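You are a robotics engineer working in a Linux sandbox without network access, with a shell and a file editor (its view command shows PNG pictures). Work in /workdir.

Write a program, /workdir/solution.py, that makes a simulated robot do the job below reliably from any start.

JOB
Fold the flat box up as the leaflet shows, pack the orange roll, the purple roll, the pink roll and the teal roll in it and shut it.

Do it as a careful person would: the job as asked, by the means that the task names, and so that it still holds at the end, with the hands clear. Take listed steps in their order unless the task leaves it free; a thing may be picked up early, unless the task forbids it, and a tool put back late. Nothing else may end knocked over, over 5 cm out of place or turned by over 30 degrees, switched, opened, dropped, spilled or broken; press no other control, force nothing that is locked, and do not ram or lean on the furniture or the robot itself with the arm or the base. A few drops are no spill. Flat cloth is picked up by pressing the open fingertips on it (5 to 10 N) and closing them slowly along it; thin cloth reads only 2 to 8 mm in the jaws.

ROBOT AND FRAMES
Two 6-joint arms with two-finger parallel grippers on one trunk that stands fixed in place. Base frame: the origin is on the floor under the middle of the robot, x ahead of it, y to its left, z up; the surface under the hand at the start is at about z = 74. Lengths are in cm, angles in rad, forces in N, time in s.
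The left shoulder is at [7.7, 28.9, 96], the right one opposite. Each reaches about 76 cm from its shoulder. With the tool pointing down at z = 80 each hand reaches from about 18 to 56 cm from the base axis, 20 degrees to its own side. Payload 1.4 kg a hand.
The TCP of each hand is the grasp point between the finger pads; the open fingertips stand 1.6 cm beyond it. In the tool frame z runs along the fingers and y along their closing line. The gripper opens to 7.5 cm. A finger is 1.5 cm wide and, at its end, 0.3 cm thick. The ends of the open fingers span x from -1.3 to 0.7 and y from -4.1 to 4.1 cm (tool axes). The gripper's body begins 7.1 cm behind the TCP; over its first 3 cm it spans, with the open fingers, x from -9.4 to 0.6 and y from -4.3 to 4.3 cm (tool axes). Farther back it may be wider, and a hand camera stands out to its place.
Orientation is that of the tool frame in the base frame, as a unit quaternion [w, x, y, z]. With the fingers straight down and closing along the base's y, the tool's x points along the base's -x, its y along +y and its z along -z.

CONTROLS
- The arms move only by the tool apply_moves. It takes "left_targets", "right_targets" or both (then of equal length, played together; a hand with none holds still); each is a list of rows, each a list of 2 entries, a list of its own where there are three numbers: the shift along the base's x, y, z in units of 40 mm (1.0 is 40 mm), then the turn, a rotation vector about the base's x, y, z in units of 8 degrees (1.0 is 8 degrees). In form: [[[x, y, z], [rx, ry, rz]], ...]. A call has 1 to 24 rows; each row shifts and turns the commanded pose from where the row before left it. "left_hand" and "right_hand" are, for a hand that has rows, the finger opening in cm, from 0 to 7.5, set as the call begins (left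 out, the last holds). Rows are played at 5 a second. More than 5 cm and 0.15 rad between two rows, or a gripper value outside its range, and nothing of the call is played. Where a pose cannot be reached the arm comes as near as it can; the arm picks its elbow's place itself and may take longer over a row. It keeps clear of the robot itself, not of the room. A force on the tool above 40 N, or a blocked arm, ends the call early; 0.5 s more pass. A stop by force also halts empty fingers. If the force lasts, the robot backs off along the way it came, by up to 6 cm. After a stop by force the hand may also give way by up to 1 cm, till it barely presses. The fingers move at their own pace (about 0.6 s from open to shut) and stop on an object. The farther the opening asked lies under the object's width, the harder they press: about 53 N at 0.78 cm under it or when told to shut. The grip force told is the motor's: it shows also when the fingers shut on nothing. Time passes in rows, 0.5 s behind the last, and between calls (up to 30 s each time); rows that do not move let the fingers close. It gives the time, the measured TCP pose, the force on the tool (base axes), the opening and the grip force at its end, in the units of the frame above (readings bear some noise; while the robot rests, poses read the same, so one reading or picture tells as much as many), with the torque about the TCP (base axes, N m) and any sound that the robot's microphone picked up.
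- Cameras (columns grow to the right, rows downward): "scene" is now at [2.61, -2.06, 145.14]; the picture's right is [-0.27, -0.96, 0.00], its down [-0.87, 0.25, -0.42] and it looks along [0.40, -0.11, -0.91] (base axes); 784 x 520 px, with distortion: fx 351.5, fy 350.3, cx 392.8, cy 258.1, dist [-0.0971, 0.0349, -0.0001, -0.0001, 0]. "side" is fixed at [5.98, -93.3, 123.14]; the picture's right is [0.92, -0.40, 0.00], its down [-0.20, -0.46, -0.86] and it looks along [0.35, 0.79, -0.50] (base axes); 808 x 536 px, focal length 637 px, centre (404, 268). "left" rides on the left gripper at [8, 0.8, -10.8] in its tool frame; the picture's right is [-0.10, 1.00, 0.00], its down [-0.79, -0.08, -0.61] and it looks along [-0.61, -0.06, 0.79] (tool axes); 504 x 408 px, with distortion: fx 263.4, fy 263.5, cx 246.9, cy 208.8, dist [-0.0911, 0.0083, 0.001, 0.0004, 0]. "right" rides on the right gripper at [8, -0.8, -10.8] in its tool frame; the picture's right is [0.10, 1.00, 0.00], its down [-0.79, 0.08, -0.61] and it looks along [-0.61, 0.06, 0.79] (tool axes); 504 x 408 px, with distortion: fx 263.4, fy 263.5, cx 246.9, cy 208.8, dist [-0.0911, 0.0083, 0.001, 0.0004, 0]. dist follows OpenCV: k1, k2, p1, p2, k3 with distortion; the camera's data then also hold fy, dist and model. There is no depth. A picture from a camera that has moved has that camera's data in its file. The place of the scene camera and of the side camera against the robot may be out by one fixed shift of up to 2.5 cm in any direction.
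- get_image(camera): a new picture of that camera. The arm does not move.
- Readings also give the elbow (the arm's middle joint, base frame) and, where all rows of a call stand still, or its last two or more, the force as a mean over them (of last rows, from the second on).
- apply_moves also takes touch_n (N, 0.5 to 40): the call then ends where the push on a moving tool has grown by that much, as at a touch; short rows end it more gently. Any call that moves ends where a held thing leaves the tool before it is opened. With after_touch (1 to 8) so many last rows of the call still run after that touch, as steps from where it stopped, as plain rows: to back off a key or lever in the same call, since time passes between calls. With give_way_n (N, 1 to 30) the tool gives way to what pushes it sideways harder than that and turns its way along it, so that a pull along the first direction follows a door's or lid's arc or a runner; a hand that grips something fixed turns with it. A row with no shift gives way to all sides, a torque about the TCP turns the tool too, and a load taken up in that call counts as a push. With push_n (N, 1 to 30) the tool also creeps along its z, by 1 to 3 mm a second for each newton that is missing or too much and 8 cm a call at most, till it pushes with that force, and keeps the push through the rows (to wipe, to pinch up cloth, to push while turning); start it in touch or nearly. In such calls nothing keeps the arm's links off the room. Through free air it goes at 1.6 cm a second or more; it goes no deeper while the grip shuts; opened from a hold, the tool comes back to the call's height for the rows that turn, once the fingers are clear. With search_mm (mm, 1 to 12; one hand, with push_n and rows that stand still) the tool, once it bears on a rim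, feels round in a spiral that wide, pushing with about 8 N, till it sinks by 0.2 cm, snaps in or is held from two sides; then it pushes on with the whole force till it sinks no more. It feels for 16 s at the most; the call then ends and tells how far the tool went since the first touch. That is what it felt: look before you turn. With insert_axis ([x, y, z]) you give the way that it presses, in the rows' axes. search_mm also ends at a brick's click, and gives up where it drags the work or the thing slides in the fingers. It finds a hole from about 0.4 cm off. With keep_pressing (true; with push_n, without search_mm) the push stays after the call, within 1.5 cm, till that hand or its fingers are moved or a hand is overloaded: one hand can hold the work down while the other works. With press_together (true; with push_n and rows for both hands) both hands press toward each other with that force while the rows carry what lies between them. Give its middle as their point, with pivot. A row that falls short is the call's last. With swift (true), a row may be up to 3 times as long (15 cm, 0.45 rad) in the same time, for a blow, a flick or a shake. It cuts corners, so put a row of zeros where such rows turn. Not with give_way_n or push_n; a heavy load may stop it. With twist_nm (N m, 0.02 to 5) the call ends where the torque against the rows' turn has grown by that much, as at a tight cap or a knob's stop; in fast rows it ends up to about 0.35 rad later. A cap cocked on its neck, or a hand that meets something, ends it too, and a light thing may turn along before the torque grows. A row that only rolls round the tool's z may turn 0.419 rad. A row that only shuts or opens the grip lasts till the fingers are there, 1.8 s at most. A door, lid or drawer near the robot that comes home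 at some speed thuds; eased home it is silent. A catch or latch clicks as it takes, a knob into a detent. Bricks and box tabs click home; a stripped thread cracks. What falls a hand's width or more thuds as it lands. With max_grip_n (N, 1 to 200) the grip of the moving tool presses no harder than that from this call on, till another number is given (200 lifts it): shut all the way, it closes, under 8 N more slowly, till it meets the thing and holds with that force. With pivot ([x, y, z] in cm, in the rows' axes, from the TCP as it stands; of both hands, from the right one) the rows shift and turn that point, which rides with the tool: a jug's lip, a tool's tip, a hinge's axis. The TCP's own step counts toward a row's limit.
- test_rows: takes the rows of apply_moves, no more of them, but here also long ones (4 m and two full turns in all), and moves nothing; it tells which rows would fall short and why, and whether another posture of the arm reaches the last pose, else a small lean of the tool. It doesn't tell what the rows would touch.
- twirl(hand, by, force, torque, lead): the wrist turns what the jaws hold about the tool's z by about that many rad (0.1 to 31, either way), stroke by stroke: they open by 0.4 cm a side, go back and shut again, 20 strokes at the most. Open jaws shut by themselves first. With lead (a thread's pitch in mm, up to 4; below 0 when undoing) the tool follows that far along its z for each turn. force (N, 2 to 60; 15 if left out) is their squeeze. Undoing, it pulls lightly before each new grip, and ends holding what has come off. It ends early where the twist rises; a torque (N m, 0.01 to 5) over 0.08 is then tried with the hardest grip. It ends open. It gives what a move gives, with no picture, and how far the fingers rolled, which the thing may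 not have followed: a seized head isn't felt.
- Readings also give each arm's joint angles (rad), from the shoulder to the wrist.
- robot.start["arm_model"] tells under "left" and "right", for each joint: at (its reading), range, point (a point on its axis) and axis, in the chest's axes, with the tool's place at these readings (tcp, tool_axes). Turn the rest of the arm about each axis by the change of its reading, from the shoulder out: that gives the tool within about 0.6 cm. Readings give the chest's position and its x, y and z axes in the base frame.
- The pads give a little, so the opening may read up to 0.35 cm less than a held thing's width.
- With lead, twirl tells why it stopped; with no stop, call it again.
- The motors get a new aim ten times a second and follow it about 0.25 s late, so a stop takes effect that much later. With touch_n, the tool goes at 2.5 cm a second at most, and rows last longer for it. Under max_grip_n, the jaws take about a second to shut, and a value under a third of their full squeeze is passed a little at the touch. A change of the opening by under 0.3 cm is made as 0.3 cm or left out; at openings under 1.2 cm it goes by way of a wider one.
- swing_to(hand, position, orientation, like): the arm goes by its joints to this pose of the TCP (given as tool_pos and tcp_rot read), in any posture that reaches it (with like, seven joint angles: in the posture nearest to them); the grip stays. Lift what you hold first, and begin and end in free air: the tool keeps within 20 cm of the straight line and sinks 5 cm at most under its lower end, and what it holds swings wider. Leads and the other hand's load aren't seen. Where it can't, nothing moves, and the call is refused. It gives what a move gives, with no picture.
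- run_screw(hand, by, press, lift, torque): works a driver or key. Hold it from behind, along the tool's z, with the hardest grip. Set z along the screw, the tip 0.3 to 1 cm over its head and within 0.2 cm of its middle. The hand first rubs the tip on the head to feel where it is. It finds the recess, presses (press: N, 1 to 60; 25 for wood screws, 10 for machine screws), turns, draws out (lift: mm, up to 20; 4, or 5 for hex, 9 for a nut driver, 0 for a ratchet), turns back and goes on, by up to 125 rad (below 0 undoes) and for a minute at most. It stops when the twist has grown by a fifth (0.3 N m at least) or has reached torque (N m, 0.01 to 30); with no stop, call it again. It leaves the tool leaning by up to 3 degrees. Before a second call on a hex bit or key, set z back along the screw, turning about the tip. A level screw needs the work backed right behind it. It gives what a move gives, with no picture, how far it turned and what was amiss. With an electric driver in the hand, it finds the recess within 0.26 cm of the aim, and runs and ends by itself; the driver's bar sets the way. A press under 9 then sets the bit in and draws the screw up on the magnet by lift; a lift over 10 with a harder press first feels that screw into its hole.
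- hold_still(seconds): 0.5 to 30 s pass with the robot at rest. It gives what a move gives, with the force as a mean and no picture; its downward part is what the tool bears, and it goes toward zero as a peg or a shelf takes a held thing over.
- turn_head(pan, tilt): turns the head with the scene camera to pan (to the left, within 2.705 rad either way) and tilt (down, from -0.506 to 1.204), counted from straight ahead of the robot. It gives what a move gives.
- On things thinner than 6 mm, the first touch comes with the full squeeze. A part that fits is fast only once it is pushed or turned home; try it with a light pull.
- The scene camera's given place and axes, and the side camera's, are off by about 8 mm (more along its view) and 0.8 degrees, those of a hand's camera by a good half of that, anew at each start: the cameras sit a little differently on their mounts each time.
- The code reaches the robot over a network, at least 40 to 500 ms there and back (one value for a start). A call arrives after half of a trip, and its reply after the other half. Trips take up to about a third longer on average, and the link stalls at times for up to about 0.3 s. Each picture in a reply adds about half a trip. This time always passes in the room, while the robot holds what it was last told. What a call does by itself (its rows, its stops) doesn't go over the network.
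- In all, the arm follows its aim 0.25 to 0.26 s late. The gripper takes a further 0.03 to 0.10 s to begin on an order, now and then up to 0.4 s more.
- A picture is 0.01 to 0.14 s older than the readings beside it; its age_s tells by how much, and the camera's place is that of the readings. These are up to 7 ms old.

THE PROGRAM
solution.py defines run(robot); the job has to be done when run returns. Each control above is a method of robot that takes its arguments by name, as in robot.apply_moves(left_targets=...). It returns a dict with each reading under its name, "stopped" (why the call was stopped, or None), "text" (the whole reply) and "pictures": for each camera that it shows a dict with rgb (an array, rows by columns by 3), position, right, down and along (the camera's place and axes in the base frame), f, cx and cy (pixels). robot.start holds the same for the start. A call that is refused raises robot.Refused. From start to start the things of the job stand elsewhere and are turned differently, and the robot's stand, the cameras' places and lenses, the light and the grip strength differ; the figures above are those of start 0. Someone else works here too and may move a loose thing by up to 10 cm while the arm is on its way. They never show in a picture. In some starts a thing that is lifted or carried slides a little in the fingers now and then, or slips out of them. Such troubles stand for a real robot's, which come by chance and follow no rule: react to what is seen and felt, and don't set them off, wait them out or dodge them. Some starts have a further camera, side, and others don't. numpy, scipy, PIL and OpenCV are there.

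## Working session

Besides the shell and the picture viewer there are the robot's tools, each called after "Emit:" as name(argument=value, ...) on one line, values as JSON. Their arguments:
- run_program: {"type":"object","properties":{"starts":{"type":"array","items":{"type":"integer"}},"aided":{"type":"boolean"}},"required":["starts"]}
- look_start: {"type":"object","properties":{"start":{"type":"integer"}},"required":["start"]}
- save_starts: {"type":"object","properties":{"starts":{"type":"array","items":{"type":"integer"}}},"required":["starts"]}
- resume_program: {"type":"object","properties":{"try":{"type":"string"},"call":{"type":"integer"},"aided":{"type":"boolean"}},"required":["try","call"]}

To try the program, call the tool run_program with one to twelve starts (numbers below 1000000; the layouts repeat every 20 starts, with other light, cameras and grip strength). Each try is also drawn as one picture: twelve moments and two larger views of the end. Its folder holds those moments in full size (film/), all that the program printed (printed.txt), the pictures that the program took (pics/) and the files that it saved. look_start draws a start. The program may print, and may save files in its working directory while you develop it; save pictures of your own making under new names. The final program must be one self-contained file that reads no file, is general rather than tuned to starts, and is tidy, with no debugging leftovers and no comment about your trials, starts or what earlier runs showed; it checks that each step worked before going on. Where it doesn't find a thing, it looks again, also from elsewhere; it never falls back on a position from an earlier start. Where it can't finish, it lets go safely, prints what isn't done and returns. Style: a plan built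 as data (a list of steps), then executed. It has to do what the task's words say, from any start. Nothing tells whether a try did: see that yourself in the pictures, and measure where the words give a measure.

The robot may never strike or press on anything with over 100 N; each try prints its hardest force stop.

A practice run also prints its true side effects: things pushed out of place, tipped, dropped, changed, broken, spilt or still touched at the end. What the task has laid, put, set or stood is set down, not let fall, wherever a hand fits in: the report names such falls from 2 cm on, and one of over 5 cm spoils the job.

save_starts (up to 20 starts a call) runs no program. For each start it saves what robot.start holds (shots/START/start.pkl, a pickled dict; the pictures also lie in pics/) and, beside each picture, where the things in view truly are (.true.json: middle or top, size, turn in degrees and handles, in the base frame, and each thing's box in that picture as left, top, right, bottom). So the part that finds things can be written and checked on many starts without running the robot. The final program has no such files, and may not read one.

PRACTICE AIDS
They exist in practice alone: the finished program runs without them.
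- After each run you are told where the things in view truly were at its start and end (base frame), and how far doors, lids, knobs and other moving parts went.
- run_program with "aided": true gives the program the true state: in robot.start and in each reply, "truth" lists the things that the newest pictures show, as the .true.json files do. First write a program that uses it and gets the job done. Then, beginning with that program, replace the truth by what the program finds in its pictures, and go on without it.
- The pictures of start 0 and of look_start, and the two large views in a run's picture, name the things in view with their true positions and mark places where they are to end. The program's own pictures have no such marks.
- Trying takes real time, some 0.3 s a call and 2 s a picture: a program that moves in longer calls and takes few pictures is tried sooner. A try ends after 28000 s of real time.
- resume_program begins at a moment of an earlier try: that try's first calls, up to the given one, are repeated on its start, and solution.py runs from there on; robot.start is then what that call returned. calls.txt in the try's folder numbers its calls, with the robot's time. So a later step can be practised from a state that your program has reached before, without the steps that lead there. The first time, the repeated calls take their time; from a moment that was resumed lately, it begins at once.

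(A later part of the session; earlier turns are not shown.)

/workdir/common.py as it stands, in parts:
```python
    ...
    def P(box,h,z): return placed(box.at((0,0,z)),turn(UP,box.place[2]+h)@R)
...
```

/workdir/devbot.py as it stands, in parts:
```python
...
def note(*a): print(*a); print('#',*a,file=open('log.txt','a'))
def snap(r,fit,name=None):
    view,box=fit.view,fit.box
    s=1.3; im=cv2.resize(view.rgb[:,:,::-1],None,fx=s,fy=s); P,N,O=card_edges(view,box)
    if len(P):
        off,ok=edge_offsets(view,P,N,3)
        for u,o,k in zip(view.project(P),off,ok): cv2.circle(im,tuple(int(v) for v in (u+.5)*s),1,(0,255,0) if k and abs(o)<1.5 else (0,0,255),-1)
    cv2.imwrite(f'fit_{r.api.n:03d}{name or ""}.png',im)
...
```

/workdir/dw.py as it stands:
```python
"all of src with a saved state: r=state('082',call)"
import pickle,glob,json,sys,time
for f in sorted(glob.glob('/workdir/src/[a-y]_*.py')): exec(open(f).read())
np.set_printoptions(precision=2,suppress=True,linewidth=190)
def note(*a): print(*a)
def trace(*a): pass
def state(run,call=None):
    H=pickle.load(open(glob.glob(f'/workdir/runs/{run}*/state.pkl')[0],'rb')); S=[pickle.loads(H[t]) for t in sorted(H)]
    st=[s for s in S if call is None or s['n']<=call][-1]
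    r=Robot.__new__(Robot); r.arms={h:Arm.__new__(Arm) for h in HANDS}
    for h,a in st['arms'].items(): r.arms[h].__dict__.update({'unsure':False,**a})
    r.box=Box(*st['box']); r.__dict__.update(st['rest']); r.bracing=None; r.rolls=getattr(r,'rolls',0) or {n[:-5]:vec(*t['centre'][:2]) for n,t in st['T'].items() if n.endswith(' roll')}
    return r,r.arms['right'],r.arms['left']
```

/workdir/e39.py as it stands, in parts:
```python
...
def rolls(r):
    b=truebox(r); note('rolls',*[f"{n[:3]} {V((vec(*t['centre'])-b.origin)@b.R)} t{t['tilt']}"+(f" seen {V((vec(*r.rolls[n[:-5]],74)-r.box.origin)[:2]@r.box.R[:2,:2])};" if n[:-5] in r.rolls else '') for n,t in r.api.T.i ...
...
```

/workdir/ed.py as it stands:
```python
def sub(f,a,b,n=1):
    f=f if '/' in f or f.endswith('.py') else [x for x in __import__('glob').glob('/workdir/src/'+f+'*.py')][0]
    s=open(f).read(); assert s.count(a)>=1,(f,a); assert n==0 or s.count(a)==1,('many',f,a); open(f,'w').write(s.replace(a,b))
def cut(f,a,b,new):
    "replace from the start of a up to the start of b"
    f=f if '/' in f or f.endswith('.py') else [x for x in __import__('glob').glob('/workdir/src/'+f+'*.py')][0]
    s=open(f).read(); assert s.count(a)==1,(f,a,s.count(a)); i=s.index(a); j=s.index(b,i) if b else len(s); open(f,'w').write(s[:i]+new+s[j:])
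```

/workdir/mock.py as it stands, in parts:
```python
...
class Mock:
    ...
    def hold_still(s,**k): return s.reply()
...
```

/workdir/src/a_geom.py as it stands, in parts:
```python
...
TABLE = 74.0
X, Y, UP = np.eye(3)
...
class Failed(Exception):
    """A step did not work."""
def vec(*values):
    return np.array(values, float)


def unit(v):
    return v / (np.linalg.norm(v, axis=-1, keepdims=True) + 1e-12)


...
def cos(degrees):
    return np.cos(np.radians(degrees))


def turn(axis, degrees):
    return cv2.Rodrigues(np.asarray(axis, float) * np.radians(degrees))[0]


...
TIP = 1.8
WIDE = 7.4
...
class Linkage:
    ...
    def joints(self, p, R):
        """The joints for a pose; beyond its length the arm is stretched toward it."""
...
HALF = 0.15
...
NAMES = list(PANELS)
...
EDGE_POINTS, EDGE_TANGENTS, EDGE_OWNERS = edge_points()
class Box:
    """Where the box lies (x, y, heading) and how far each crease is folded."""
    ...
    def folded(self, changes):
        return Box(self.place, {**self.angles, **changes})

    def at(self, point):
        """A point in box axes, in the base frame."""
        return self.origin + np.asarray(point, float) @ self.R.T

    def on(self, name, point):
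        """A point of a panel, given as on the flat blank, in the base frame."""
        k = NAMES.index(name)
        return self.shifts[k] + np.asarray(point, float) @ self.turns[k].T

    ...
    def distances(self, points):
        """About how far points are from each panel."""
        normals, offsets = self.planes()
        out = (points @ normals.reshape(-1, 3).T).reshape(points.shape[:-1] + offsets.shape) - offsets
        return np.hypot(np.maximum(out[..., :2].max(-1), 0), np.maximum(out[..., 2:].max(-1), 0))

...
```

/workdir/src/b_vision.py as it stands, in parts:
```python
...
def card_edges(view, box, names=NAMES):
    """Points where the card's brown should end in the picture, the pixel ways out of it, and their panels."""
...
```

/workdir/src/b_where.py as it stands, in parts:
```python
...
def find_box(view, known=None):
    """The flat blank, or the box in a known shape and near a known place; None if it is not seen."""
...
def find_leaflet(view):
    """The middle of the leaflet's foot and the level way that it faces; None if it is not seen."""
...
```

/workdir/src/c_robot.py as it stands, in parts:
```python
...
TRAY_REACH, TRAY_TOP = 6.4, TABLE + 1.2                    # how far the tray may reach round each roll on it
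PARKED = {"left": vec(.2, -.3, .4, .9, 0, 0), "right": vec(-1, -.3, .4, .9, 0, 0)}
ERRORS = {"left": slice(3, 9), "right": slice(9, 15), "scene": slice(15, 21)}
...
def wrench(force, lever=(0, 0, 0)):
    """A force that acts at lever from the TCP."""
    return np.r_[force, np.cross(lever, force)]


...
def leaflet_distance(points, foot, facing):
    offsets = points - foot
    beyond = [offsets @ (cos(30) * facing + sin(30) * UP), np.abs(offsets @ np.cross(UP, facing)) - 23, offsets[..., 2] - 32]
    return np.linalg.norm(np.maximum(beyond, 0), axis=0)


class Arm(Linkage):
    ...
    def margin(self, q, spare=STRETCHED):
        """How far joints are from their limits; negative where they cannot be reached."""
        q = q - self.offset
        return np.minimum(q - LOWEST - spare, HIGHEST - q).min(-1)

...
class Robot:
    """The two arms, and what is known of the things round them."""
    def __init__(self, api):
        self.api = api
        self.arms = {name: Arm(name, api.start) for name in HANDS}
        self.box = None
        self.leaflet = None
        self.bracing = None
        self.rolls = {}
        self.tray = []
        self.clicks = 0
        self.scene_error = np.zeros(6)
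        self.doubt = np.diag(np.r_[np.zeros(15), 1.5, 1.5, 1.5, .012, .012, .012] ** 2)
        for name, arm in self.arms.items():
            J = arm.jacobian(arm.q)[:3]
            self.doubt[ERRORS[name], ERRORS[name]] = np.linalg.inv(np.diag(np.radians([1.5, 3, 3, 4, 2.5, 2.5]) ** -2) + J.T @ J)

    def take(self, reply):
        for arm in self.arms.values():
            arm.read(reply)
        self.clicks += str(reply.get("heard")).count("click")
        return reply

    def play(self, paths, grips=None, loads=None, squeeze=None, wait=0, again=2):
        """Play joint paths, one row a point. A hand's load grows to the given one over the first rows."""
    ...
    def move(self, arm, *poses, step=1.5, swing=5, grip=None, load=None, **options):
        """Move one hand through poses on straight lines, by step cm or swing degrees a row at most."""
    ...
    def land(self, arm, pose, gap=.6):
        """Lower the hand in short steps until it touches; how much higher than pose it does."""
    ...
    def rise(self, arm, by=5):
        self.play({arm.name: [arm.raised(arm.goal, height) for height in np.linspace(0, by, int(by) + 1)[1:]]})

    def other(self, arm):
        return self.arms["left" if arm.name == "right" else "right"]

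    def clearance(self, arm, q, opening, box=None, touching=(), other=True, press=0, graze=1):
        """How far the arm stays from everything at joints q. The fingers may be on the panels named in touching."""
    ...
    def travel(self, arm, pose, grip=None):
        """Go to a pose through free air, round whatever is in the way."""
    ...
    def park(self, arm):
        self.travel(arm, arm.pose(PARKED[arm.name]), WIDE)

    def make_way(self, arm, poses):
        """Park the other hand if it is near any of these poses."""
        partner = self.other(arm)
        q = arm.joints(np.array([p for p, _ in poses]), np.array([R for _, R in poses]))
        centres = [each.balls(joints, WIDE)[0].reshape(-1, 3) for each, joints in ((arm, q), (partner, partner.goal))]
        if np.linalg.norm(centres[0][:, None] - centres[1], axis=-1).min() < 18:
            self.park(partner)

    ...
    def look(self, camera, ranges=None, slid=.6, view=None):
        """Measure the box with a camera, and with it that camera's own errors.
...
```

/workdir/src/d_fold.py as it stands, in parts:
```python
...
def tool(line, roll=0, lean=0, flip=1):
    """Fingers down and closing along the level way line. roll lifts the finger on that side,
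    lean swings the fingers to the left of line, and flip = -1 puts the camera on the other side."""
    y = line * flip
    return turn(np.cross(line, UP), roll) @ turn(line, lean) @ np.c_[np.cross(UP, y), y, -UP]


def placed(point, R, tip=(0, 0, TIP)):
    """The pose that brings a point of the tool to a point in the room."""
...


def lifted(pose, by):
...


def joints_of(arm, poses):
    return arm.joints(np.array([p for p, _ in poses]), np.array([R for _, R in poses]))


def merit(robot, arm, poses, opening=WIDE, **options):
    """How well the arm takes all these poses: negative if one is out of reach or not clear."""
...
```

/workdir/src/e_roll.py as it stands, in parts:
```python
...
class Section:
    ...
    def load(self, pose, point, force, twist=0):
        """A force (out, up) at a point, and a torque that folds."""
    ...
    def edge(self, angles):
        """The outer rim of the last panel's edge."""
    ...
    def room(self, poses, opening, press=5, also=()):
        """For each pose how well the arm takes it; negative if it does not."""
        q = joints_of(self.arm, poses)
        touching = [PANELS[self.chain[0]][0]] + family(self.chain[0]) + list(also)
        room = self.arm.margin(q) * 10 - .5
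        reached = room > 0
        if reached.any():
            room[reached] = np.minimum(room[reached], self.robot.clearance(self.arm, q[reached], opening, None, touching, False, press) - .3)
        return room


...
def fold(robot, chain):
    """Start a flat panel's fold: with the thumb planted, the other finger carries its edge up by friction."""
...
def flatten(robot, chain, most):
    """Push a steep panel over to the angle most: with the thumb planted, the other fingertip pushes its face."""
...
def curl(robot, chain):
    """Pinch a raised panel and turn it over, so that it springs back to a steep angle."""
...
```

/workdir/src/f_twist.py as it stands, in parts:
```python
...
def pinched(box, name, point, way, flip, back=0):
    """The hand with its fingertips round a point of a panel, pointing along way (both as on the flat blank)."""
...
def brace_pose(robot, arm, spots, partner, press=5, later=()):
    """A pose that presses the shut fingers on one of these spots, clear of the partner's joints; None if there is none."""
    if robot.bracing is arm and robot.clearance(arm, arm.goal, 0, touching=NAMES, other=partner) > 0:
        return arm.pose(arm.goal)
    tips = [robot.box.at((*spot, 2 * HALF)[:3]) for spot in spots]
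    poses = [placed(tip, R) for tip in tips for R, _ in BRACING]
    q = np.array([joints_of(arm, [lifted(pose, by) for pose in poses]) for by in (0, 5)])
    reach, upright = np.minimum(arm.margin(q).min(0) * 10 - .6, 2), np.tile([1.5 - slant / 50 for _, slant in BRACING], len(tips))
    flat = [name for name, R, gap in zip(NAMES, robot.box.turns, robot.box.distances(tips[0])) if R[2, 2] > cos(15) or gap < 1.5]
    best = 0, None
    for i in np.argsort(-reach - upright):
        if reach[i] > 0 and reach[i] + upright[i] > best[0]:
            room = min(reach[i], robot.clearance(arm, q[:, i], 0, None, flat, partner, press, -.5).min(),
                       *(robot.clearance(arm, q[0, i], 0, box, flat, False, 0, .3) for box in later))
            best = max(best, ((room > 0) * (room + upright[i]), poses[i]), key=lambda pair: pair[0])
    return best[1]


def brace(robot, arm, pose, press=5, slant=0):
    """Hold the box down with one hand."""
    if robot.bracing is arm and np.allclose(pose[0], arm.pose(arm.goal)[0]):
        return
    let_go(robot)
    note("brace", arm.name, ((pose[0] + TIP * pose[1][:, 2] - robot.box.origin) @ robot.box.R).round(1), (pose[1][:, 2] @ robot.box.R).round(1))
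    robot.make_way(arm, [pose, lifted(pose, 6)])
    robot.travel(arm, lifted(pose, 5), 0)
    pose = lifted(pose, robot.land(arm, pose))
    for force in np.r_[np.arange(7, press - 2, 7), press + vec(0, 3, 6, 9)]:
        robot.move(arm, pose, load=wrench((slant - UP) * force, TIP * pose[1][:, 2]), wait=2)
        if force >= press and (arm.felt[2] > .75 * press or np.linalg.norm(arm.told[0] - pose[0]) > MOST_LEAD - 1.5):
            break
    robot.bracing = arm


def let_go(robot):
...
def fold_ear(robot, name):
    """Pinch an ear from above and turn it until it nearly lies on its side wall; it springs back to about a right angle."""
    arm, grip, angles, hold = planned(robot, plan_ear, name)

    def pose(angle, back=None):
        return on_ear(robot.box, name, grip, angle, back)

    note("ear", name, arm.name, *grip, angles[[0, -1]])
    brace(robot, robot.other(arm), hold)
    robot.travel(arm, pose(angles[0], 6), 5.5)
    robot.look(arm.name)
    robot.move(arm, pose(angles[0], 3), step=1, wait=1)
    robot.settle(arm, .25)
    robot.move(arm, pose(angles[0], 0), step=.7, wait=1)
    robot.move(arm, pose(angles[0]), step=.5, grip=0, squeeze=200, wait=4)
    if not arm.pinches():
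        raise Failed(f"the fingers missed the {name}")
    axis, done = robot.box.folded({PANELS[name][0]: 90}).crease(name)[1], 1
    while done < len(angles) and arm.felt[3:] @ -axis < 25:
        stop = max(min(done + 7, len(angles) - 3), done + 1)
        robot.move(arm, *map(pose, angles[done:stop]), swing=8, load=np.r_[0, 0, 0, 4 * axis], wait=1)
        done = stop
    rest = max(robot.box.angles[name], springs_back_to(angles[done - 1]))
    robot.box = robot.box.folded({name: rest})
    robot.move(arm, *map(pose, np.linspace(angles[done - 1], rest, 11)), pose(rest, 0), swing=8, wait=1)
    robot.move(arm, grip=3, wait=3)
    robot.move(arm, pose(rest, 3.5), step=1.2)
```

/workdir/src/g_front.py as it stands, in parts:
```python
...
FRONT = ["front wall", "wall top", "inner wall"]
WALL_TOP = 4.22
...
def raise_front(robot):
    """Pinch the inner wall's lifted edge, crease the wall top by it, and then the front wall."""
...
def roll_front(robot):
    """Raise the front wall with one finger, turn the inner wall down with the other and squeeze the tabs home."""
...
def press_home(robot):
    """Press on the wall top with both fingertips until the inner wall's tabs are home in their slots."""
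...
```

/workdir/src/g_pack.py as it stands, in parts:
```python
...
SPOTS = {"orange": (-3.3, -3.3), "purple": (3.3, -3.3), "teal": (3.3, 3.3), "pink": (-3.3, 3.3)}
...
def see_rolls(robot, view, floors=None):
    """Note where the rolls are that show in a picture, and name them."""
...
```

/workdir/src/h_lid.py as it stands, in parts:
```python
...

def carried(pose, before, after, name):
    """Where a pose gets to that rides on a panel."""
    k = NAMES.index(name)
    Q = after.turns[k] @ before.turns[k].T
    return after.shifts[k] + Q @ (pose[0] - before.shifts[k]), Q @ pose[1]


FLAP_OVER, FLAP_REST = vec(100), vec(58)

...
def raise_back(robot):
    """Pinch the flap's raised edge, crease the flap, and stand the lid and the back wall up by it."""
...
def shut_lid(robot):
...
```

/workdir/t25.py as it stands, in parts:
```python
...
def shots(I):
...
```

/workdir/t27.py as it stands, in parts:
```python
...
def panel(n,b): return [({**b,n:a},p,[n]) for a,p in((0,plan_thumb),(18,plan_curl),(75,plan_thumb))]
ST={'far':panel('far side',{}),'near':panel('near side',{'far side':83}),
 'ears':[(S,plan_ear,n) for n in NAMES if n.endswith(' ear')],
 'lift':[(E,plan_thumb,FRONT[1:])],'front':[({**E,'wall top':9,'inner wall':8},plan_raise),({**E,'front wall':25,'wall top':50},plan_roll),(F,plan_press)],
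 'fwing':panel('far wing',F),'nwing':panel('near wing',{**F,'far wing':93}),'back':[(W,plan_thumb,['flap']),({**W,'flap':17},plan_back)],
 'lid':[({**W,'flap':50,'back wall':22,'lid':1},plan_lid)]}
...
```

```bash
cd /workdir && sleep 100; tail -6 v/maps.txt; cat > t28.py <<'EOF'
from t27 import *
import dw
def g(p):
    out=''
    for a,pl,*args in ST[sys.argv[1]]:
        r.box=Box(p).folded(a); v,plan=pl(r,*args)
        if pl in(plan_raise,plan_roll): out+=('h' if plan[0].room is not None and plan[1] is None and HIT[0] else '-' if v<=0 else '#' if v>=1 else str(int(v*10)))+f'{plan[0].lean//10:+d}'+' '; HIT[0]=0
        else: out+='-' if v<=0 else '#' if v>=1 else str(int(v*10))
        if pl is plan_ear: out+=plan[0].name[0] if plan else ' '
    return out
HIT=[0]; _b=dw.base_hold
def bh(*a): HIT[0]=1; return _b(*a)
dw.base_hold=bh
xs=range(34,45,3)
with Pool(2) as P:
    for y in eval(sys.argv[2]):
        print('y',y,'  x:',list(xs))
        for h in (10,0,-10,-20,-30): print(f'{h:4d}',' | '.join(P.map(g,[(x,y,h) for x in xs])),flush=True)
EOF
export OMP_NUM_THREADS=1 OPENBLAS_NUM_THREADS=1; python3 t28.py front '(-17,-24,-29)'; python3 t28.py ears '(-17,-24)'
```

```text
y -31   x: [31, 34, 37, 40, 43]
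  20 #----##-- #9---##-- ##3#-##-- ##3#--9-- ##3#--5--
  10 #----##7- #--#-##-- ##3#-##-- ####--#-- ####--9--
   0 #----###- #--#-###- #83#-###- ####-###- ####-#9--
 -10 #--6-#8#- #-##-###- ####-###- ##-#-###- ##-#-##--
 -20 #--9-#-9- #9-#-##9- ##-#-###- ##-#-###- ##-#-##--
y -17   x: [34, 37, 40, 43]
  10 9-2 --3 # | #-3 2-2 # | #-3 4-3 # | 8-3 7-1 #
   0 #-3 #-1 # | #-3 #-2 # | 9-3 9-2 # | 8-3 7-3 #
 -10 h-2 #-1 # | #-2 #-2 # | #-3 #-2 # | #-3 7-2 #
 -20 h-2 #-1 # | h-2 #-2 # | h-2 #-2 # | #-3 7-2 #
 -30 h-1 #-1 # | #-2 #-2 # | #-2 #-2 # | #-3 7-2 #
y -24   x: [34, 37, 40, 43]
  10 6-2 --3 # | 5-3 --3 # | 5-3 --3 # | --3 --3 #
   0 7-2 --3 # | 5-3 --3 # | --3 --3 # | --3 --3 #
 -10 7-3 --3 # | 6-3 1-3 # | 5-3 --3 # | --3 --3 #
 -20 8-3 7-3 # | 8-3 5-3 # | 6-3 4-3 # | 5-3 --3 #
 -30 #-3 7-3 # | #-3 7-3 # | 8-3 5-3 # | 6-3 2-3 #
y -29   x: [34, 37, 40, 43]
  10 --3 --3 # | --3 --3 # | --3 --3 # | --3 --3 #
   0 --3 --3 # | --3 --3 # | --3 --3 # | --3 --3 #
 -10 --3 --3 # | --3 --3 # | --3 --3 # | --3 --3 #
 -20 5-3 --3 # | --3 --3 # | --3 --3 # | --3 --3 #
 -30 5-3 --3 # | --3 --3 # | --3 --3 # | --3 --3 #
y -17   x: [34, 37, 40, 43]
  10 2l- #r#r | 3r#r#r#r | #r#r#r#r | #r#r#r#r
   0 3r#l#r#r | 3r#r#r#r | #r#r#r#r | #r#r#r#r
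 -10 #r#l#r#r | #r#l#r#r | #r#l#r#r | - #l#r#r
 -20 #r#l#r#r | #r#l#r#r | #r#l#r#r | - #l#r#r
 -30 #r#l9r-  | #r#l9r#r | #r#l9r#r | - - #r#r
y -24   x: [34, 37, 40, 43]
  10 - - #r#r | 3r#r#r#r | #r#r#r#r | #r#r#r#r
   0 3r- #r#r | 3r#r#r#r | #r#r#r#r | #r#r#r#r
 -10 #r#r#r#r | #r#r#r#r | #r#r#r#r | #r- #r#r
 -20 #r#l#r#r | #r#r#r#r | #r- #r#r | #r- #r#r
 -30 #r8r9r-  | #r- #r#r | #r- #r#r | #r- #r#r
```

```bash
cd /workdir && cat > src/i_slide.py <<'EOF'


# ---------------------------------------------------------------- sliding the box to where the arms can work on it

PLACES = np.array([(x, y, angle) for x in np.arange(30, 44, 1.5) for y in range(-32, -5, 2) for angle in range(-35, 21, 5)])
SURE_TABLE = 28     # the table's edge may be hidden; it is nearer to the robot than this
PRESSED = {"left": (("inner wall", 15), ("front wall", 10.6), ("base", 4), ("base", 0)),
           "right": (("flap", -30.3), ("lid", -26), ("lid", -19))}


def table_room(robot, box):
    """How far the card stays from the tray, the leaflet and the table's edge."""
    owners = EDGE_OWNERS[::6]
    points = np.einsum("nij,nj->ni", box.turns[owners], EDGE_POINTS[::6]) + box.shifts[owners]
    low = points[points[:, 2] < TRAY_TOP + 2]
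    gaps = [np.linalg.norm(low[:, :2] - place, axis=1).min() - TRAY_REACH for place in robot.tray]
    return min(gaps + [leaflet_distance(points, *robot.leaflet).min() - 2, box.on("lid", (0, -28, 0))[0] - SURE_TABLE])


def stages_to(box, place, count):
    return [Box(box.place + (place - box.place) * share, box.angles) for share in np.linspace(0, 1, count + 1)]


def apart(a, b):
    """How far apart two places are, with 3 degrees for a cm."""
    return np.linalg.norm((np.asarray(a) - b) * [1, 1, 1 / 3], axis=-1)


def lies_flat(box, name, y):
    return box.on(name, (0, y, 0))[2] < TABLE + HALF + .2


def sliding_holds(robot, place, both):
    """Where the hands press the card to slide it; None if they cannot."""
    box, later, holds, partner = robot.box, stages_to(robot.box, place, 2)[1:], {}, False
    alone = [[(x, 8.3, WALL_TOP) if robot.packed else (x, y) for x in (0, -3, 3)] for y in (0, -4)]
    for name in ("right", "left"):
        arm = robot.arms[name]
        rows = [[(x, y) for x in (0, -4, 4)] for panel, y in PRESSED[name] if lies_flat(box, panel, y)] if both else alone
        rows = ([spot for spot in row if box.at((*spot[:2], 0))[0] > SURE_TABLE - 3] for row in rows)
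        poses = (brace_pose(robot, arm, row, partner, 6, later) for row in rows if row)
        pose = next((pose for pose in poses if pose is not None), None)
        if pose is not None:
            holds[name] = pose
            partner = joints_of(arm, [carried(pose, box, each, "base") for each in later[:1]])
        if len(holds) == 1 + both:
            return holds
    return None


def slide(robot, place):
    """Press the card with the fingertips and slide it: with both hands where it has to turn."""
    let_go(robot)
    holds = abs(place[2] - robot.box.place[2]) > 4 and sliding_holds(robot, place, True)
    if not holds:
        place = vec(*place[:2], robot.box.place[2])
        holds = sliding_holds(robot, place, False)
    if not holds:
        raise Failed("no way to slide the box")
    note("slide", robot.box.place.round(1), place, {n: ((p + TIP * R[:, 2] - robot.box.origin) @ robot.box.R).round(0) for n, (p, R) in holds.items()})
    arms, before = [robot.arms[name] for name in holds], robot.box
    for arm in arms:
        robot.make_way(arm, [lifted(carried(holds[arm.name], before, box, "base"), 3) for box in stages_to(before, place, 2)], arms[0] is arm)
        robot.travel(arm, lifted(holds[arm.name], 5), 0)
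    robot.look(arms[0].name)
    boxes = stages_to(robot.box, place, 1 + int(apart(place, before.place) / .45))
    paths, loads = {}, {}
    for arm in arms:
        pose = carried(holds[arm.name], before, robot.box, "base")
        pose = lifted(pose, robot.land(arm, pose, 1))
        poses = [carried(pose, robot.box, box, "base") for box in boxes]
        paths[arm.name] = joints_of(arm, poses)
        loads[arm.name] = wrench(2 * unit(poses[-1][0] - pose[0]) - 6 * UP, TIP * pose[1][:, 2])
        robot.move(arm, pose, load=wrench(-6 * UP, TIP * pose[1][:, 2]), wait=2)
    robot.play(paths, loads=loads, wait=3)
    robot.box = boxes[-1]
    robot.play({arm.name: [arm.goal] for arm in arms}, wait=3)
    for arm in arms:
        robot.rise(arm, 8)
    robot.look(arms[0].name, slid=2)


def suitability(robot, place, needs, floor=0):
    """The lowest rating among plans with the box at a place. Each need gives the creases' angles, a planner and its arguments."""
    trial, lowest = copy.copy(robot), 1
    trial.bracing = None
    for angles, planner, *arguments in needs:
        trial.box = Box(place, {**robot.box.angles, **angles})
        lowest = min(lowest, planner(trial, *arguments)[0])
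        if lowest <= floor:
            break
    return lowest


def best_place(robot, needs, wished, floor):
    """The free place that suits these needs best, if one is better than floor. The search spreads from a wished place."""
    box, places = robot.box, PLACES.copy()
    if not lies_flat(box, "lid", -26):
        places[:, 2] = box.place[2]
    tried, best, cramped = np.array([box.place]), (floor, None), min(table_room(robot, box), 0) - .3
    for place in places[np.argsort(apart(places, wished) + .3 * apart(places, box.place))]:
        spacing = 1.4 + len(tried) / 25
        if apart(tried, place).min() < spacing or table_room(robot, Box(place, box.angles)) < 0:
            continue
        if min(table_room(robot, each) for each in stages_to(box, place, 5)[1:-1]) < cramped:
            continue
        tried = np.vstack([tried, place])
        best = max(best, (suitability(robot, place, needs, best[0]), place), key=lambda pair: pair[0])
        if best[0] >= 1.1 - len(tried) / 100 - .1 or len(tried) > 70:
            break
    return best


def make_room(robot, needs, wished=None, enough=.85):
    """Slide the box to where the coming moves go well, unless they do where it is."""
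    rating = suitability(robot, robot.box.place, needs)
    if rating >= enough:
        return
    best, place = best_place(robot, needs, robot.box.place if wished is None else wished, max(rating, 0) * 1.2)
    note("room", [need[1].__name__ for need in needs], round(rating, 2), round(best, 2), place)
    for _ in range(3 if place is not None else 0):
        slide(robot, place)
        if apart(robot.box.place, place) < 1.2 or suitability(robot, robot.box.place, needs) >= .8 * best:
            break


def planned(robot, planner, *arguments):
    """The plan for a move; where there is hardly one, the box is slid first."""
    rating, plan = planner(robot, *arguments)
    if rating < .15:
        make_room(robot, [({}, planner, *arguments)])
        rating, plan = planner(robot, *arguments)
    if rating <= 0:
        raise Failed("the arms cannot reach the box as they need to")
    return plan
EOF
python3 - <<'EOF'
from ed import *
cut('f_twist','    tips = [robot.box.at(','    best = 0, None','''    box = robot.box
    tips = [box.at((*spot, 2 * HALF)[:3]) for spot in spots]
    poses = [placed(tip, R) for tip in tips for R, _ in BRACING]
    p, R = (np.array(part) for part in zip(*poses))
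    q = np.array([arm.joints(*pose) for pose in [(p, R), (p + 5 * UP, R)] + [carried((p, R), box, each, "base") for each in later]])
    reach, upright = np.minimum(arm.margin(q).min(0) * 10 - .6, 2), np.tile([1.5 - slant / 50 for _, slant in BRACING], len(tips))
    flat = [name for name, R, gap in zip(NAMES, box.turns, box.distances(tips[0])) if R[2, 2] > cos(15) or gap < 1.5]
''')
sub('f_twist','''robot.clearance(arm, q[:, i], 0, None, flat, partner, press, -.5).min(),
                       *(robot.clearance(arm, q[0, i], 0, box, flat, False, 0, .3) for box in later))''','''robot.clearance(arm, q[:2, i], 0, None, flat, partner, press, -.5).min(),
                       *(robot.clearance(arm, joints, 0, each, flat, False, press, .3) for joints, each in zip(q[2:, i], later)))''')
sub('f_twist','''    """A pose that presses the shut fingers on one of these spots, clear of the partner's joints; None if there is none."""
    if robot.bracing is arm and robot''','''    """A pose that presses the shut fingers on one of these spots; None if there is none.

    It keeps clear of the other arm at the joints partner, and also serves with the box as it is to be later.
    """
    if robot.bracing is arm and not later and robot''')
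cut('h_lid','def carried(','FLAP_OVER','')
sub('d_fold','def joints_of(','''def carried(pose, before, after, name):
    """Where a pose gets to that rides on a panel."""
    k = NAMES.index(name)
    Q = after.turns[k] @ before.turns[k].T
    return after.shifts[k] + (pose[0] - before.shifts[k]) @ Q.T, Q @ pose[1]


def joints_of(''')
sub('c_robot','        self.tray = []\n','        self.tray = []\n        self.packed = set()\n')
sub('i_slide','''        robot.make_way(arm, [lifted(carried(holds[arm.name], before, box, "base"), 3) for box in stages_to(before, place, 2)], arms[0] is arm)
        robot.travel''','''        robot.travel''')
sub('i_slide','''    for arm in arms:
        robot.travel(arm, lifted(holds''','''    robot.make_way(arms[0], [lifted(carried(holds[arms[0].name], before, box, "base"), 3) for box in stages_to(before, place, 2)])
    for arm in arms:
        robot.travel(arm, lifted(holds''')
EOF
cat > t29.py <<'EOF'
"stage places for each layout, no physics"
from t27 import *
import t25,dw
LEAF={0:(60.5,-21,-6),1:(64.5,-30.5,14),2:(60,-29.5,14),3:(67.5,-12,10),4:(59,-20,0),5:(52.5,-15,14),6:(58.5,-25.5,2),7:(55,-24.5,-2),8:(60,-30,4),9:(64,-18,8)}
def layout(i):
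    _,v,T=next(t25.shots([i])); st=pickle.load(open(f'shots/{i}/start.pkl','rb')); r=Robot(types.SimpleNamespace(start=st)); tb=T['flat box']
    r.box=Box((*tb['centre'][:2],(tb['yaw']+360)%360-180))
    r.rolls={n[:-5]:vec(*t['centre'][:2]) for n,t in T.items() if n.endswith(' roll')}; r.tray=list(r.rolls.values())
    if i in LEAF: r.leaflet=vec(*LEAF[i][:2],74),-turn(UP,LEAF[i][2])@X
    else:
        r.leaflet=find_leaflet(v); d=find_box(v).place-r.box.place; r.leaflet=r.leaflet[0]-vec(*d[:2],0),r.leaflet[1]
    return r
END={'far':{'far side':83},'near':S,'ears':E,'lift':{'wall top':9,'inner wall':8},'front':F,'fwing':{'far wing':93},'nwing':W,'back':{},'lid':{}}
ST['lid']=ST['lid']+[(ST['lid'][0][0],plan_carry,c) for c in SPOTS]
WISH={'far':(38.5,-17,-7),'near':(38.5,-17,-7),'ears':(38.5,-17,-7),'lift':(38.5,-15,-10),'front':(37,-14,-12),'fwing':(39,-12,0),'nwing':(39,-12,0),'back':(37,-12,0),'lid':(35,-12,0)}
def g(i):
    r=layout(i); out=f'{i} {r.box.place.round()} rolls{len(r.rolls)} tray{np.mean(r.tray,0).round()} leaf{r.leaflet[0][:2].round()} room{table_room(r,r.box):.1f}:'
    for k in KS:
        t=time.time(); v=suitability(r,r.box.place,ST[k])
        if v<.85:
            b,p=best_place(r,ST[k],WISH[k],max(v,0)*1.2)
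            if p is not None:
                h=sliding_holds(r,p,abs(p[2]-r.box.place[2])>4)
                r.box=Box(p,r.box.angles); out+=f' >({p[0]:.0f},{p[1]:.0f},{p[2]:.0f}){"" if h else "NOHOLD"}'; v=b
        out+=f' {k}'+('' if v>=1 else f'={v:.1f}')+(f'[{time.time()-t:.0f}s]' if time.time()-t>20 else ''); r.box=r.box.folded(END[k])
    return out
KS=list(ST)
if __name__=='__main__':
    with Pool(2) as P:
        for o in P.imap(g,eval(sys.argv[1])): print(o,flush=True)
EOF
export OMP_NUM_THREADS=1 OPENBLAS_NUM_THREADS=1; timeout 570 python3 t29.py '[8,11,5,7,0,15]'
```

```text
8 [ 43. -23.   5.] rolls4 tray[39.  4.] leaf[ 60. -30.] room-0.7: far near >(40,-24,0) ears >(39,-26,-5) lift front=0.0 fwing nwing back >(36,-16,0) lid
11 [ 40. -27.   0.] rolls4 tray[45.  4.] leaf[ 66. -24.] room2.5: far near >(36,-24,-5) ears[31s] lift=0.9 >(33,-22,-10) front=0.4[35s] fwing >(38,-16,0) nwing back lid
5 [ 33. -14. -16.] rolls4 tray[34. 17.] leaf[ 52. -15.] room-2.8: far >(38,-16,-5) near ears lift front fwing >(39,-12,0) nwing back lid
7 [ 26. -20.   9.] rolls4 tray[30. 16.] leaf[ 55. -24.] room2.5: >(38,-18,-5) far near ears lift front fwing nwing=0.9 back lid
0 [ 31. -25.   5.] rolls4 tray[40.  8.] leaf[ 60. -21.] room4.4: far >(38,-20,-5) near ears >(38,-22,-10) lift front=0.8 fwing >(39,-12,0) nwing back lid
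15 [ 35. -27. -36.] rolls4 tray[35.  8.] leaf[ 70. -24.] room-9.7: far near >(39,-20,-10) ears >(39,-22,-10) lift >(39,-22,-20) front=0.8 fwing >(39,-12,0) nwing back lid
```

```bash
cd /workdir && python3 - <<'EOF'
from ed import *
sub('i_slide','''SURE_TABLE = 28     # the table's edge may be hidden; it is nearer to the robot than this
''','')
sub('c_robot','PARKED = {','''SURE_TABLE = 25                                            # the table's edge may be hidden; it is nearer than this
PARKED = {''')
sub('i_slide',''' - 2, box.on("lid", (0, -28, 0))[0] - SURE_TABLE])''',' - 2])')
sub('i_slide',"the tray, the leaflet and the table's edge","the tray and the leaflet")
sub('i_slide','''        rows = ([spot for spot in row if box.at((*spot[:2], 0))[0] > SURE_TABLE - 3] for row in rows)
        poses = (brace_pose(robot, arm, row, partner, 6, later) for row in rows if row)
''','''        poses = (brace_pose(robot, arm, row, partner, 6, later) for row in rows)
''')
sub('f_twist','''    flat = [name for name, R, gap''','''    reach[np.min([arm.pose(joints)[0][:, 0] for joints in q], 0) < SURE_TABLE] = 0
    flat = [name for name, R, gap''')
sub('e_roll','''        room = self.arm.margin(q) * 10 - .5
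''','''        room = np.minimum(self.arm.margin(q) * 10 - .5, 3 * (self.middle[0] - SURE_TABLE))
''')
EOF
cat > t30.py <<'EOF'
from t29 import *
r=layout(int(sys.argv[1])); print(r.tray)
HIT=[0]; _b=dw.base_hold
def bh(*a): HIT[0]=1; return _b(*a)
dw.base_hold=bh
def g(p):
    out=''
    for a,pl,*args in ST['front'][:2]:
        r.box=Box(p).folded(a)
        if table_room(r,r.box)<0: out+=' x '; continue
        v,plan=pl(r,*args)
        out+=('h' if plan[1] is None and HIT[0] else '-' if v<=0 else '#' if v>=1 else str(int(v*10)))+f'{plan[0].lean//10:+d}'; HIT[0]=0
    return out
xs=range(30,43,3)
with Pool(2) as P:
    for y in eval(sys.argv[2]):
        print('y',y,'  x:',list(xs))
        for h in (-10,-20,-30,-40): print(f'{h:4d}',' | '.join(P.map(g,[(x,y,h) for x in xs])),flush=True)
EOF
export OMP_NUM_THREADS=1 OPENBLAS_NUM_THREADS=1; python3 t30.py 8 '(-22,-24,-26,-28)'
```

```text
[array([34.6,  7.6]), array([35.7, -0.9]), array([43.1,  8.7]), array([44.2,  0.1])]
y -22   x: [30, 33, 36, 39, 42]
 -10  x --3 |  x 3-3 |  x 5-3 |  x 4-3 |  x 2-3
 -20  x 5-2 |  x h-2 |  x 7-3 |  x 7-3 |  x 5-3
 -30  x 9-2 |  x h-2 |  x 7-2 |  x 7-3 |  x 5-3
 -40  x h-2 |  x 9-2 |  x 7-2 |  x 7-3 |  x 5-3
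y -24   x: [30, 33, 36, 39, 42]
 -10 --3--3 | --3--3 | --3--3 |  x --3 |  x --3
 -20 --3--3 |  x 5-3 |  x 7-3 |  x 4-3 | --3--3
 -30  x 4-3 |  x 7-2 |  x 7-3 | 6-35-3 |  x 4-3
 -40  x h-2 |  x 7-2 | #-37-3 | #-35-3 |  x 4-3
y -26   x: [30, 33, 36, 39, 42]
 -10 --3--3 | --3--3 | --3--3 | --3--3 | --3--3
 -20 5-3--3 | 6-3--3 | 6-30-3 | 5-3--3 | --3--3
 -30 9-34-3 | 8-37-3 | 8-35-3 | 6-34-3 | --3--3
 -40 h-3h-3 | #-37-3 | #-35-3 | 8-34-3 |  x --3
y -28   x: [30, 33, 36, 39, 42]
 -10 --3--3 | --3--3 | --3--3 | --3--3 | --3--3
 -20 --3--3 | 5-3--3 | 5-3--3 | --3--3 | --3--3
 -30 7-3--3 | 6-3--3 | 5-3--3 | --3--3 | --3--3
 -40 #-3h-3 | 8-35-3 | 6-34-3 | --3--3 |  x --3
```

```bash
cd /workdir && cat > src/j_plan.py <<'EOF'


# ---------------------------------------------------------------- the steps

HEAD_POSES = (-.15, 1.08), (-.45, 1.0), (.15, 1.0), (-.15, .85)
# Views of the blank for each hand: a place in box axes, and the hand's heading, roll and lean.
VIEWS = {"right": (((2, 0, 16), 0, 0, 0), ((0, -4, 8), 90, 15, 0), ((-2, -8, 8), -60, -20, 0), ((0, -18, 9), 0, 15, -20)),
         "left": (((0, 6, 14), -50, 0, -15), ((0, 8, 9), 0, -20, 0), ((0, 8, 9), -110, 15, -20))}
EARS = "far front ear", "near front ear", "far back ear", "near back ear"
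SPRUNG = {"front wall": 52, "wall top": 54, "inner wall": 63, "far side": 85, "near side": 85}
UNTOUCHED = (38.5, -17, -7)     # where the search for a good place begins


def overviews(robot):
    """Pictures of the scene camera from several head poses, with both arms out of the way."""
    for arm in sorted(robot.arms.values(), key=lambda arm: arm.name == "left"):
        robot.park(arm)
    for pan, tilt in HEAD_POSES:
        robot.take(robot.api.turn_head(pan=pan, tilt=tilt))
        yield robot.view("scene")


def find_things(robot, ranges=None):
    """Find the box, the leaflet and the rolls that are still to be packed."""
    known, missing = robot.box, None
    for view in overviews(robot):
        robot.leaflet = robot.leaflet or find_leaflet(view)
        seen = see_rolls(robot, view)
        robot.box = find_box(view, known)
        try:
            if robot.box:
                snap(robot, robot.look("scene", ranges, 2, view))
        except Failed:
            robot.box = None
        missing = [f"the {name} roll" for name in SPOTS if name not in seen and name not in robot.packed and not known]
        missing += ["the leaflet"] * (not robot.leaflet) + ["the box"] * (not robot.box)
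        robot.box = robot.box or known
        if not missing:
            robot.overview = view
            return
    raise Failed(" and ".join(missing) + " cannot be seen")


def survey(robot):
    find_things(robot)
    robot.tray = list(robot.rolls.values())


def calibrate(robot, name):
    """Look at the blank in several postures, which tells how far the arm's readings are off."""
    arm, lens = robot.arms[name], copy.copy(robot.arms[name].first_view)

    def serves(pose):
        lens.eye, lens.R = pose[0] + pose[1] @ arm.camera[0], pose[1] @ arm.camera[1]
        return merit(robot, arm, [pose]) > 1 and len(card_edges(lens, robot.box)[0]) > 120

    robot.park(robot.other(arm))
    for spot, angle, roll, lean in VIEWS[name]:
        poses = (placed(robot.box.at(spot + vec(x, y, 0)), tool(turn(UP, angle + swung) @ Y, roll, lean + more))
                 for x in (0, -4, 4) for y in (0, 5, 10) for swung in (0, -25, 25) for more in (0, -15, -30, -45, 15))
        for pose in itertools.islice(filter(serves, poses), 1):
            robot.travel(arm, pose, WIDE)
            fit = robot.look(name, slid=0)
            note("cal", name, np.degrees(arm.offset).round(1), f"{fit.agree}/{fit.count}")


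def settle_places(robot):
    """Place the leaflet and the rolls anew, now that the scene camera's error is known."""
    robot.leaflet = None
    survey(robot)


def panel_needs(robot, name, lowest=0):
    stages = (0, plan_thumb), (18, plan_curl), (75, plan_thumb)
    return [({name: angle}, planner, [name]) for angle, planner in stages if angle > robot.box.angles[name] - 30]


def lift_off(robot, chain):
    """Fold a chain of panels until its edge stays high enough to be pinched."""
    for _ in range(14):
        if sum(robot.box.angles[name] for name in chain) >= 14:
            return
        fold(robot, chain)
        check(robot, "fold")
    raise Failed(f"the {chain[-1]} does not come off the table")


def stand_up(robot, name, wanted, least, wished):
    """Fold a panel until it stays upright by itself."""
    make_room(robot, panel_needs(robot, name), wished)
    pushes = 0
    for _ in range(6):
        if robot.box.angles[name] >= wanted or (pushes >= 2 and robot.box.angles[name] >= least):
            return
        lift_off(robot, [name])
        steep = robot.box.angles[name] >= 52
        arm = flatten(robot, [name], 166 + 4 * min(pushes, 2)) if steep else curl(robot, [name])
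        pushes += steep
        check(robot, "pass")
        snap(robot, robot.look(arm.name, {name: (50 if steep else 20, 104)}))
        check(robot, "seen")
    raise Failed(f"the {name} does not stay up")


def turn_ear(robot, name, least):
    make_room(robot, [({}, plan_ear, name)], UNTOUCHED, .7)
    for _ in range(2):
        fold_ear(robot, name)
        if robot.box.angles[name] >= least:
            return
    raise Failed(f"the {name} does not stay in")


def front_needs(robot):
    return [({"wall top": 9, "inner wall": 8}, plan_raise)] * (robot.box.angles["front wall"] < 15) + [({"front wall": 25, "wall top": 45}, plan_roll)]


def lift_front(robot):
    let_go(robot)
    if robot.box.angles["front wall"] < 15:
        if robot.box.angles["wall top"] + robot.box.angles["inner wall"] < 14:
            make_room(robot, [({}, plan_thumb, FRONT[1:])], (38.5, -15, -10))
        lift_off(robot, FRONT[1:])
        make_room(robot, front_needs(robot), (37, -14, -15), .7)
        raise_front(robot)


def lock_front(robot):
    """Roll the inner wall in and press it home; a click tells that the tabs are in."""
    for _ in range(4):
        if robot.box.angles["front wall"] < 80:
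            make_room(robot, [({}, plan_roll)], (37, -14, -15), .5)
            arm = roll_front(robot)
            robot.look(arm.name, slid=1, shapes=({}, SPRUNG))
            check(robot, "rolled")
        if robot.box.angles["front wall"] > 80:
            arm = press_home(robot)
            robot.look(arm.name, shapes=({}, SPRUNG))
            check(robot, "pressed")
            if robot.clicks >= 2 and robot.box.angles["front wall"] > 80:
                return
    if robot.box.angles["front wall"] < 80:
        raise Failed("the tabs do not go into their slots")


RAISED = {"flap": 50, "back wall": 22, "lid": 1}


def last_needs(robot, angles):
    return [(angles, plan_lid)] + [(angles, plan_carry, colour) for colour in SPOTS if colour not in robot.packed]


def lift_back(robot):
    if robot.box.angles["back wall"] < 10:
        flap = [({}, plan_thumb, ["flap"])] * (robot.box.angles["flap"] < 14)
        make_room(robot, flap + [({"flap": max(17, robot.box.angles["flap"])}, plan_back)] + last_needs(robot, RAISED), (37, -12, 0))
        lift_off(robot, ["flap"])
        arm = raise_back(robot)
        check(robot, "back")
        snap(robot, robot.look(arm.name, {"back wall": (0, 45), "flap": (20, 80)}))
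    if robot.box.angles["back wall"] < 10:
        raise Failed("the back wall does not stay up")


def close(robot):
    """Shut the lid, and see with the hands clear that it stays shut."""
    make_room(robot, [({}, plan_lid)], (35, -12, 0), .6)
    shut_lid(robot)
    robot.api.hold_still(seconds=3)
    find_things(robot, LID_SHAPES)
    if robot.box.angles["lid"] + robot.box.angles["back wall"] < 165:
        raise Failed("the lid springs open")


PLAN = [
    ("find the blank, the rolls and the leaflet", survey),
    ("measure the right arm", calibrate, "right"),
    ("measure the left arm", calibrate, "left"),
    ("measure where the things are", settle_places),
    ("fold the far side up", stand_up, "far side", 83, 74, UNTOUCHED),
    ("fold the near side up", stand_up, "near side", 83, 74, UNTOUCHED),
    ("fold the far back ear in", turn_ear, "far back ear", 78),
    ("fold the far front ear in", turn_ear, "far front ear", 62),
    ("fold the near front ear in", turn_ear, "near front ear", 62),
    ("fold the near back ear in", turn_ear, "near back ear", 78),
    ("fold the front wall up", lift_front),
    ("roll the inner wall in and lock its tabs", lock_front),
    ("fold the far wing in", stand_up, "far wing", 87, 80, (39, -12, 0)),
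    ("fold the near wing in", stand_up, "near wing", 87, 80, (39, -12, 0)),
    ("fold the flap in and the back wall up", lift_back),
    *((f"pack the {colour} roll", pack, colour) for colour in ("orange", "purple", "pink", "teal")),
    ("shut the lid", close),
]
EOF
```

```text
(no output)
```

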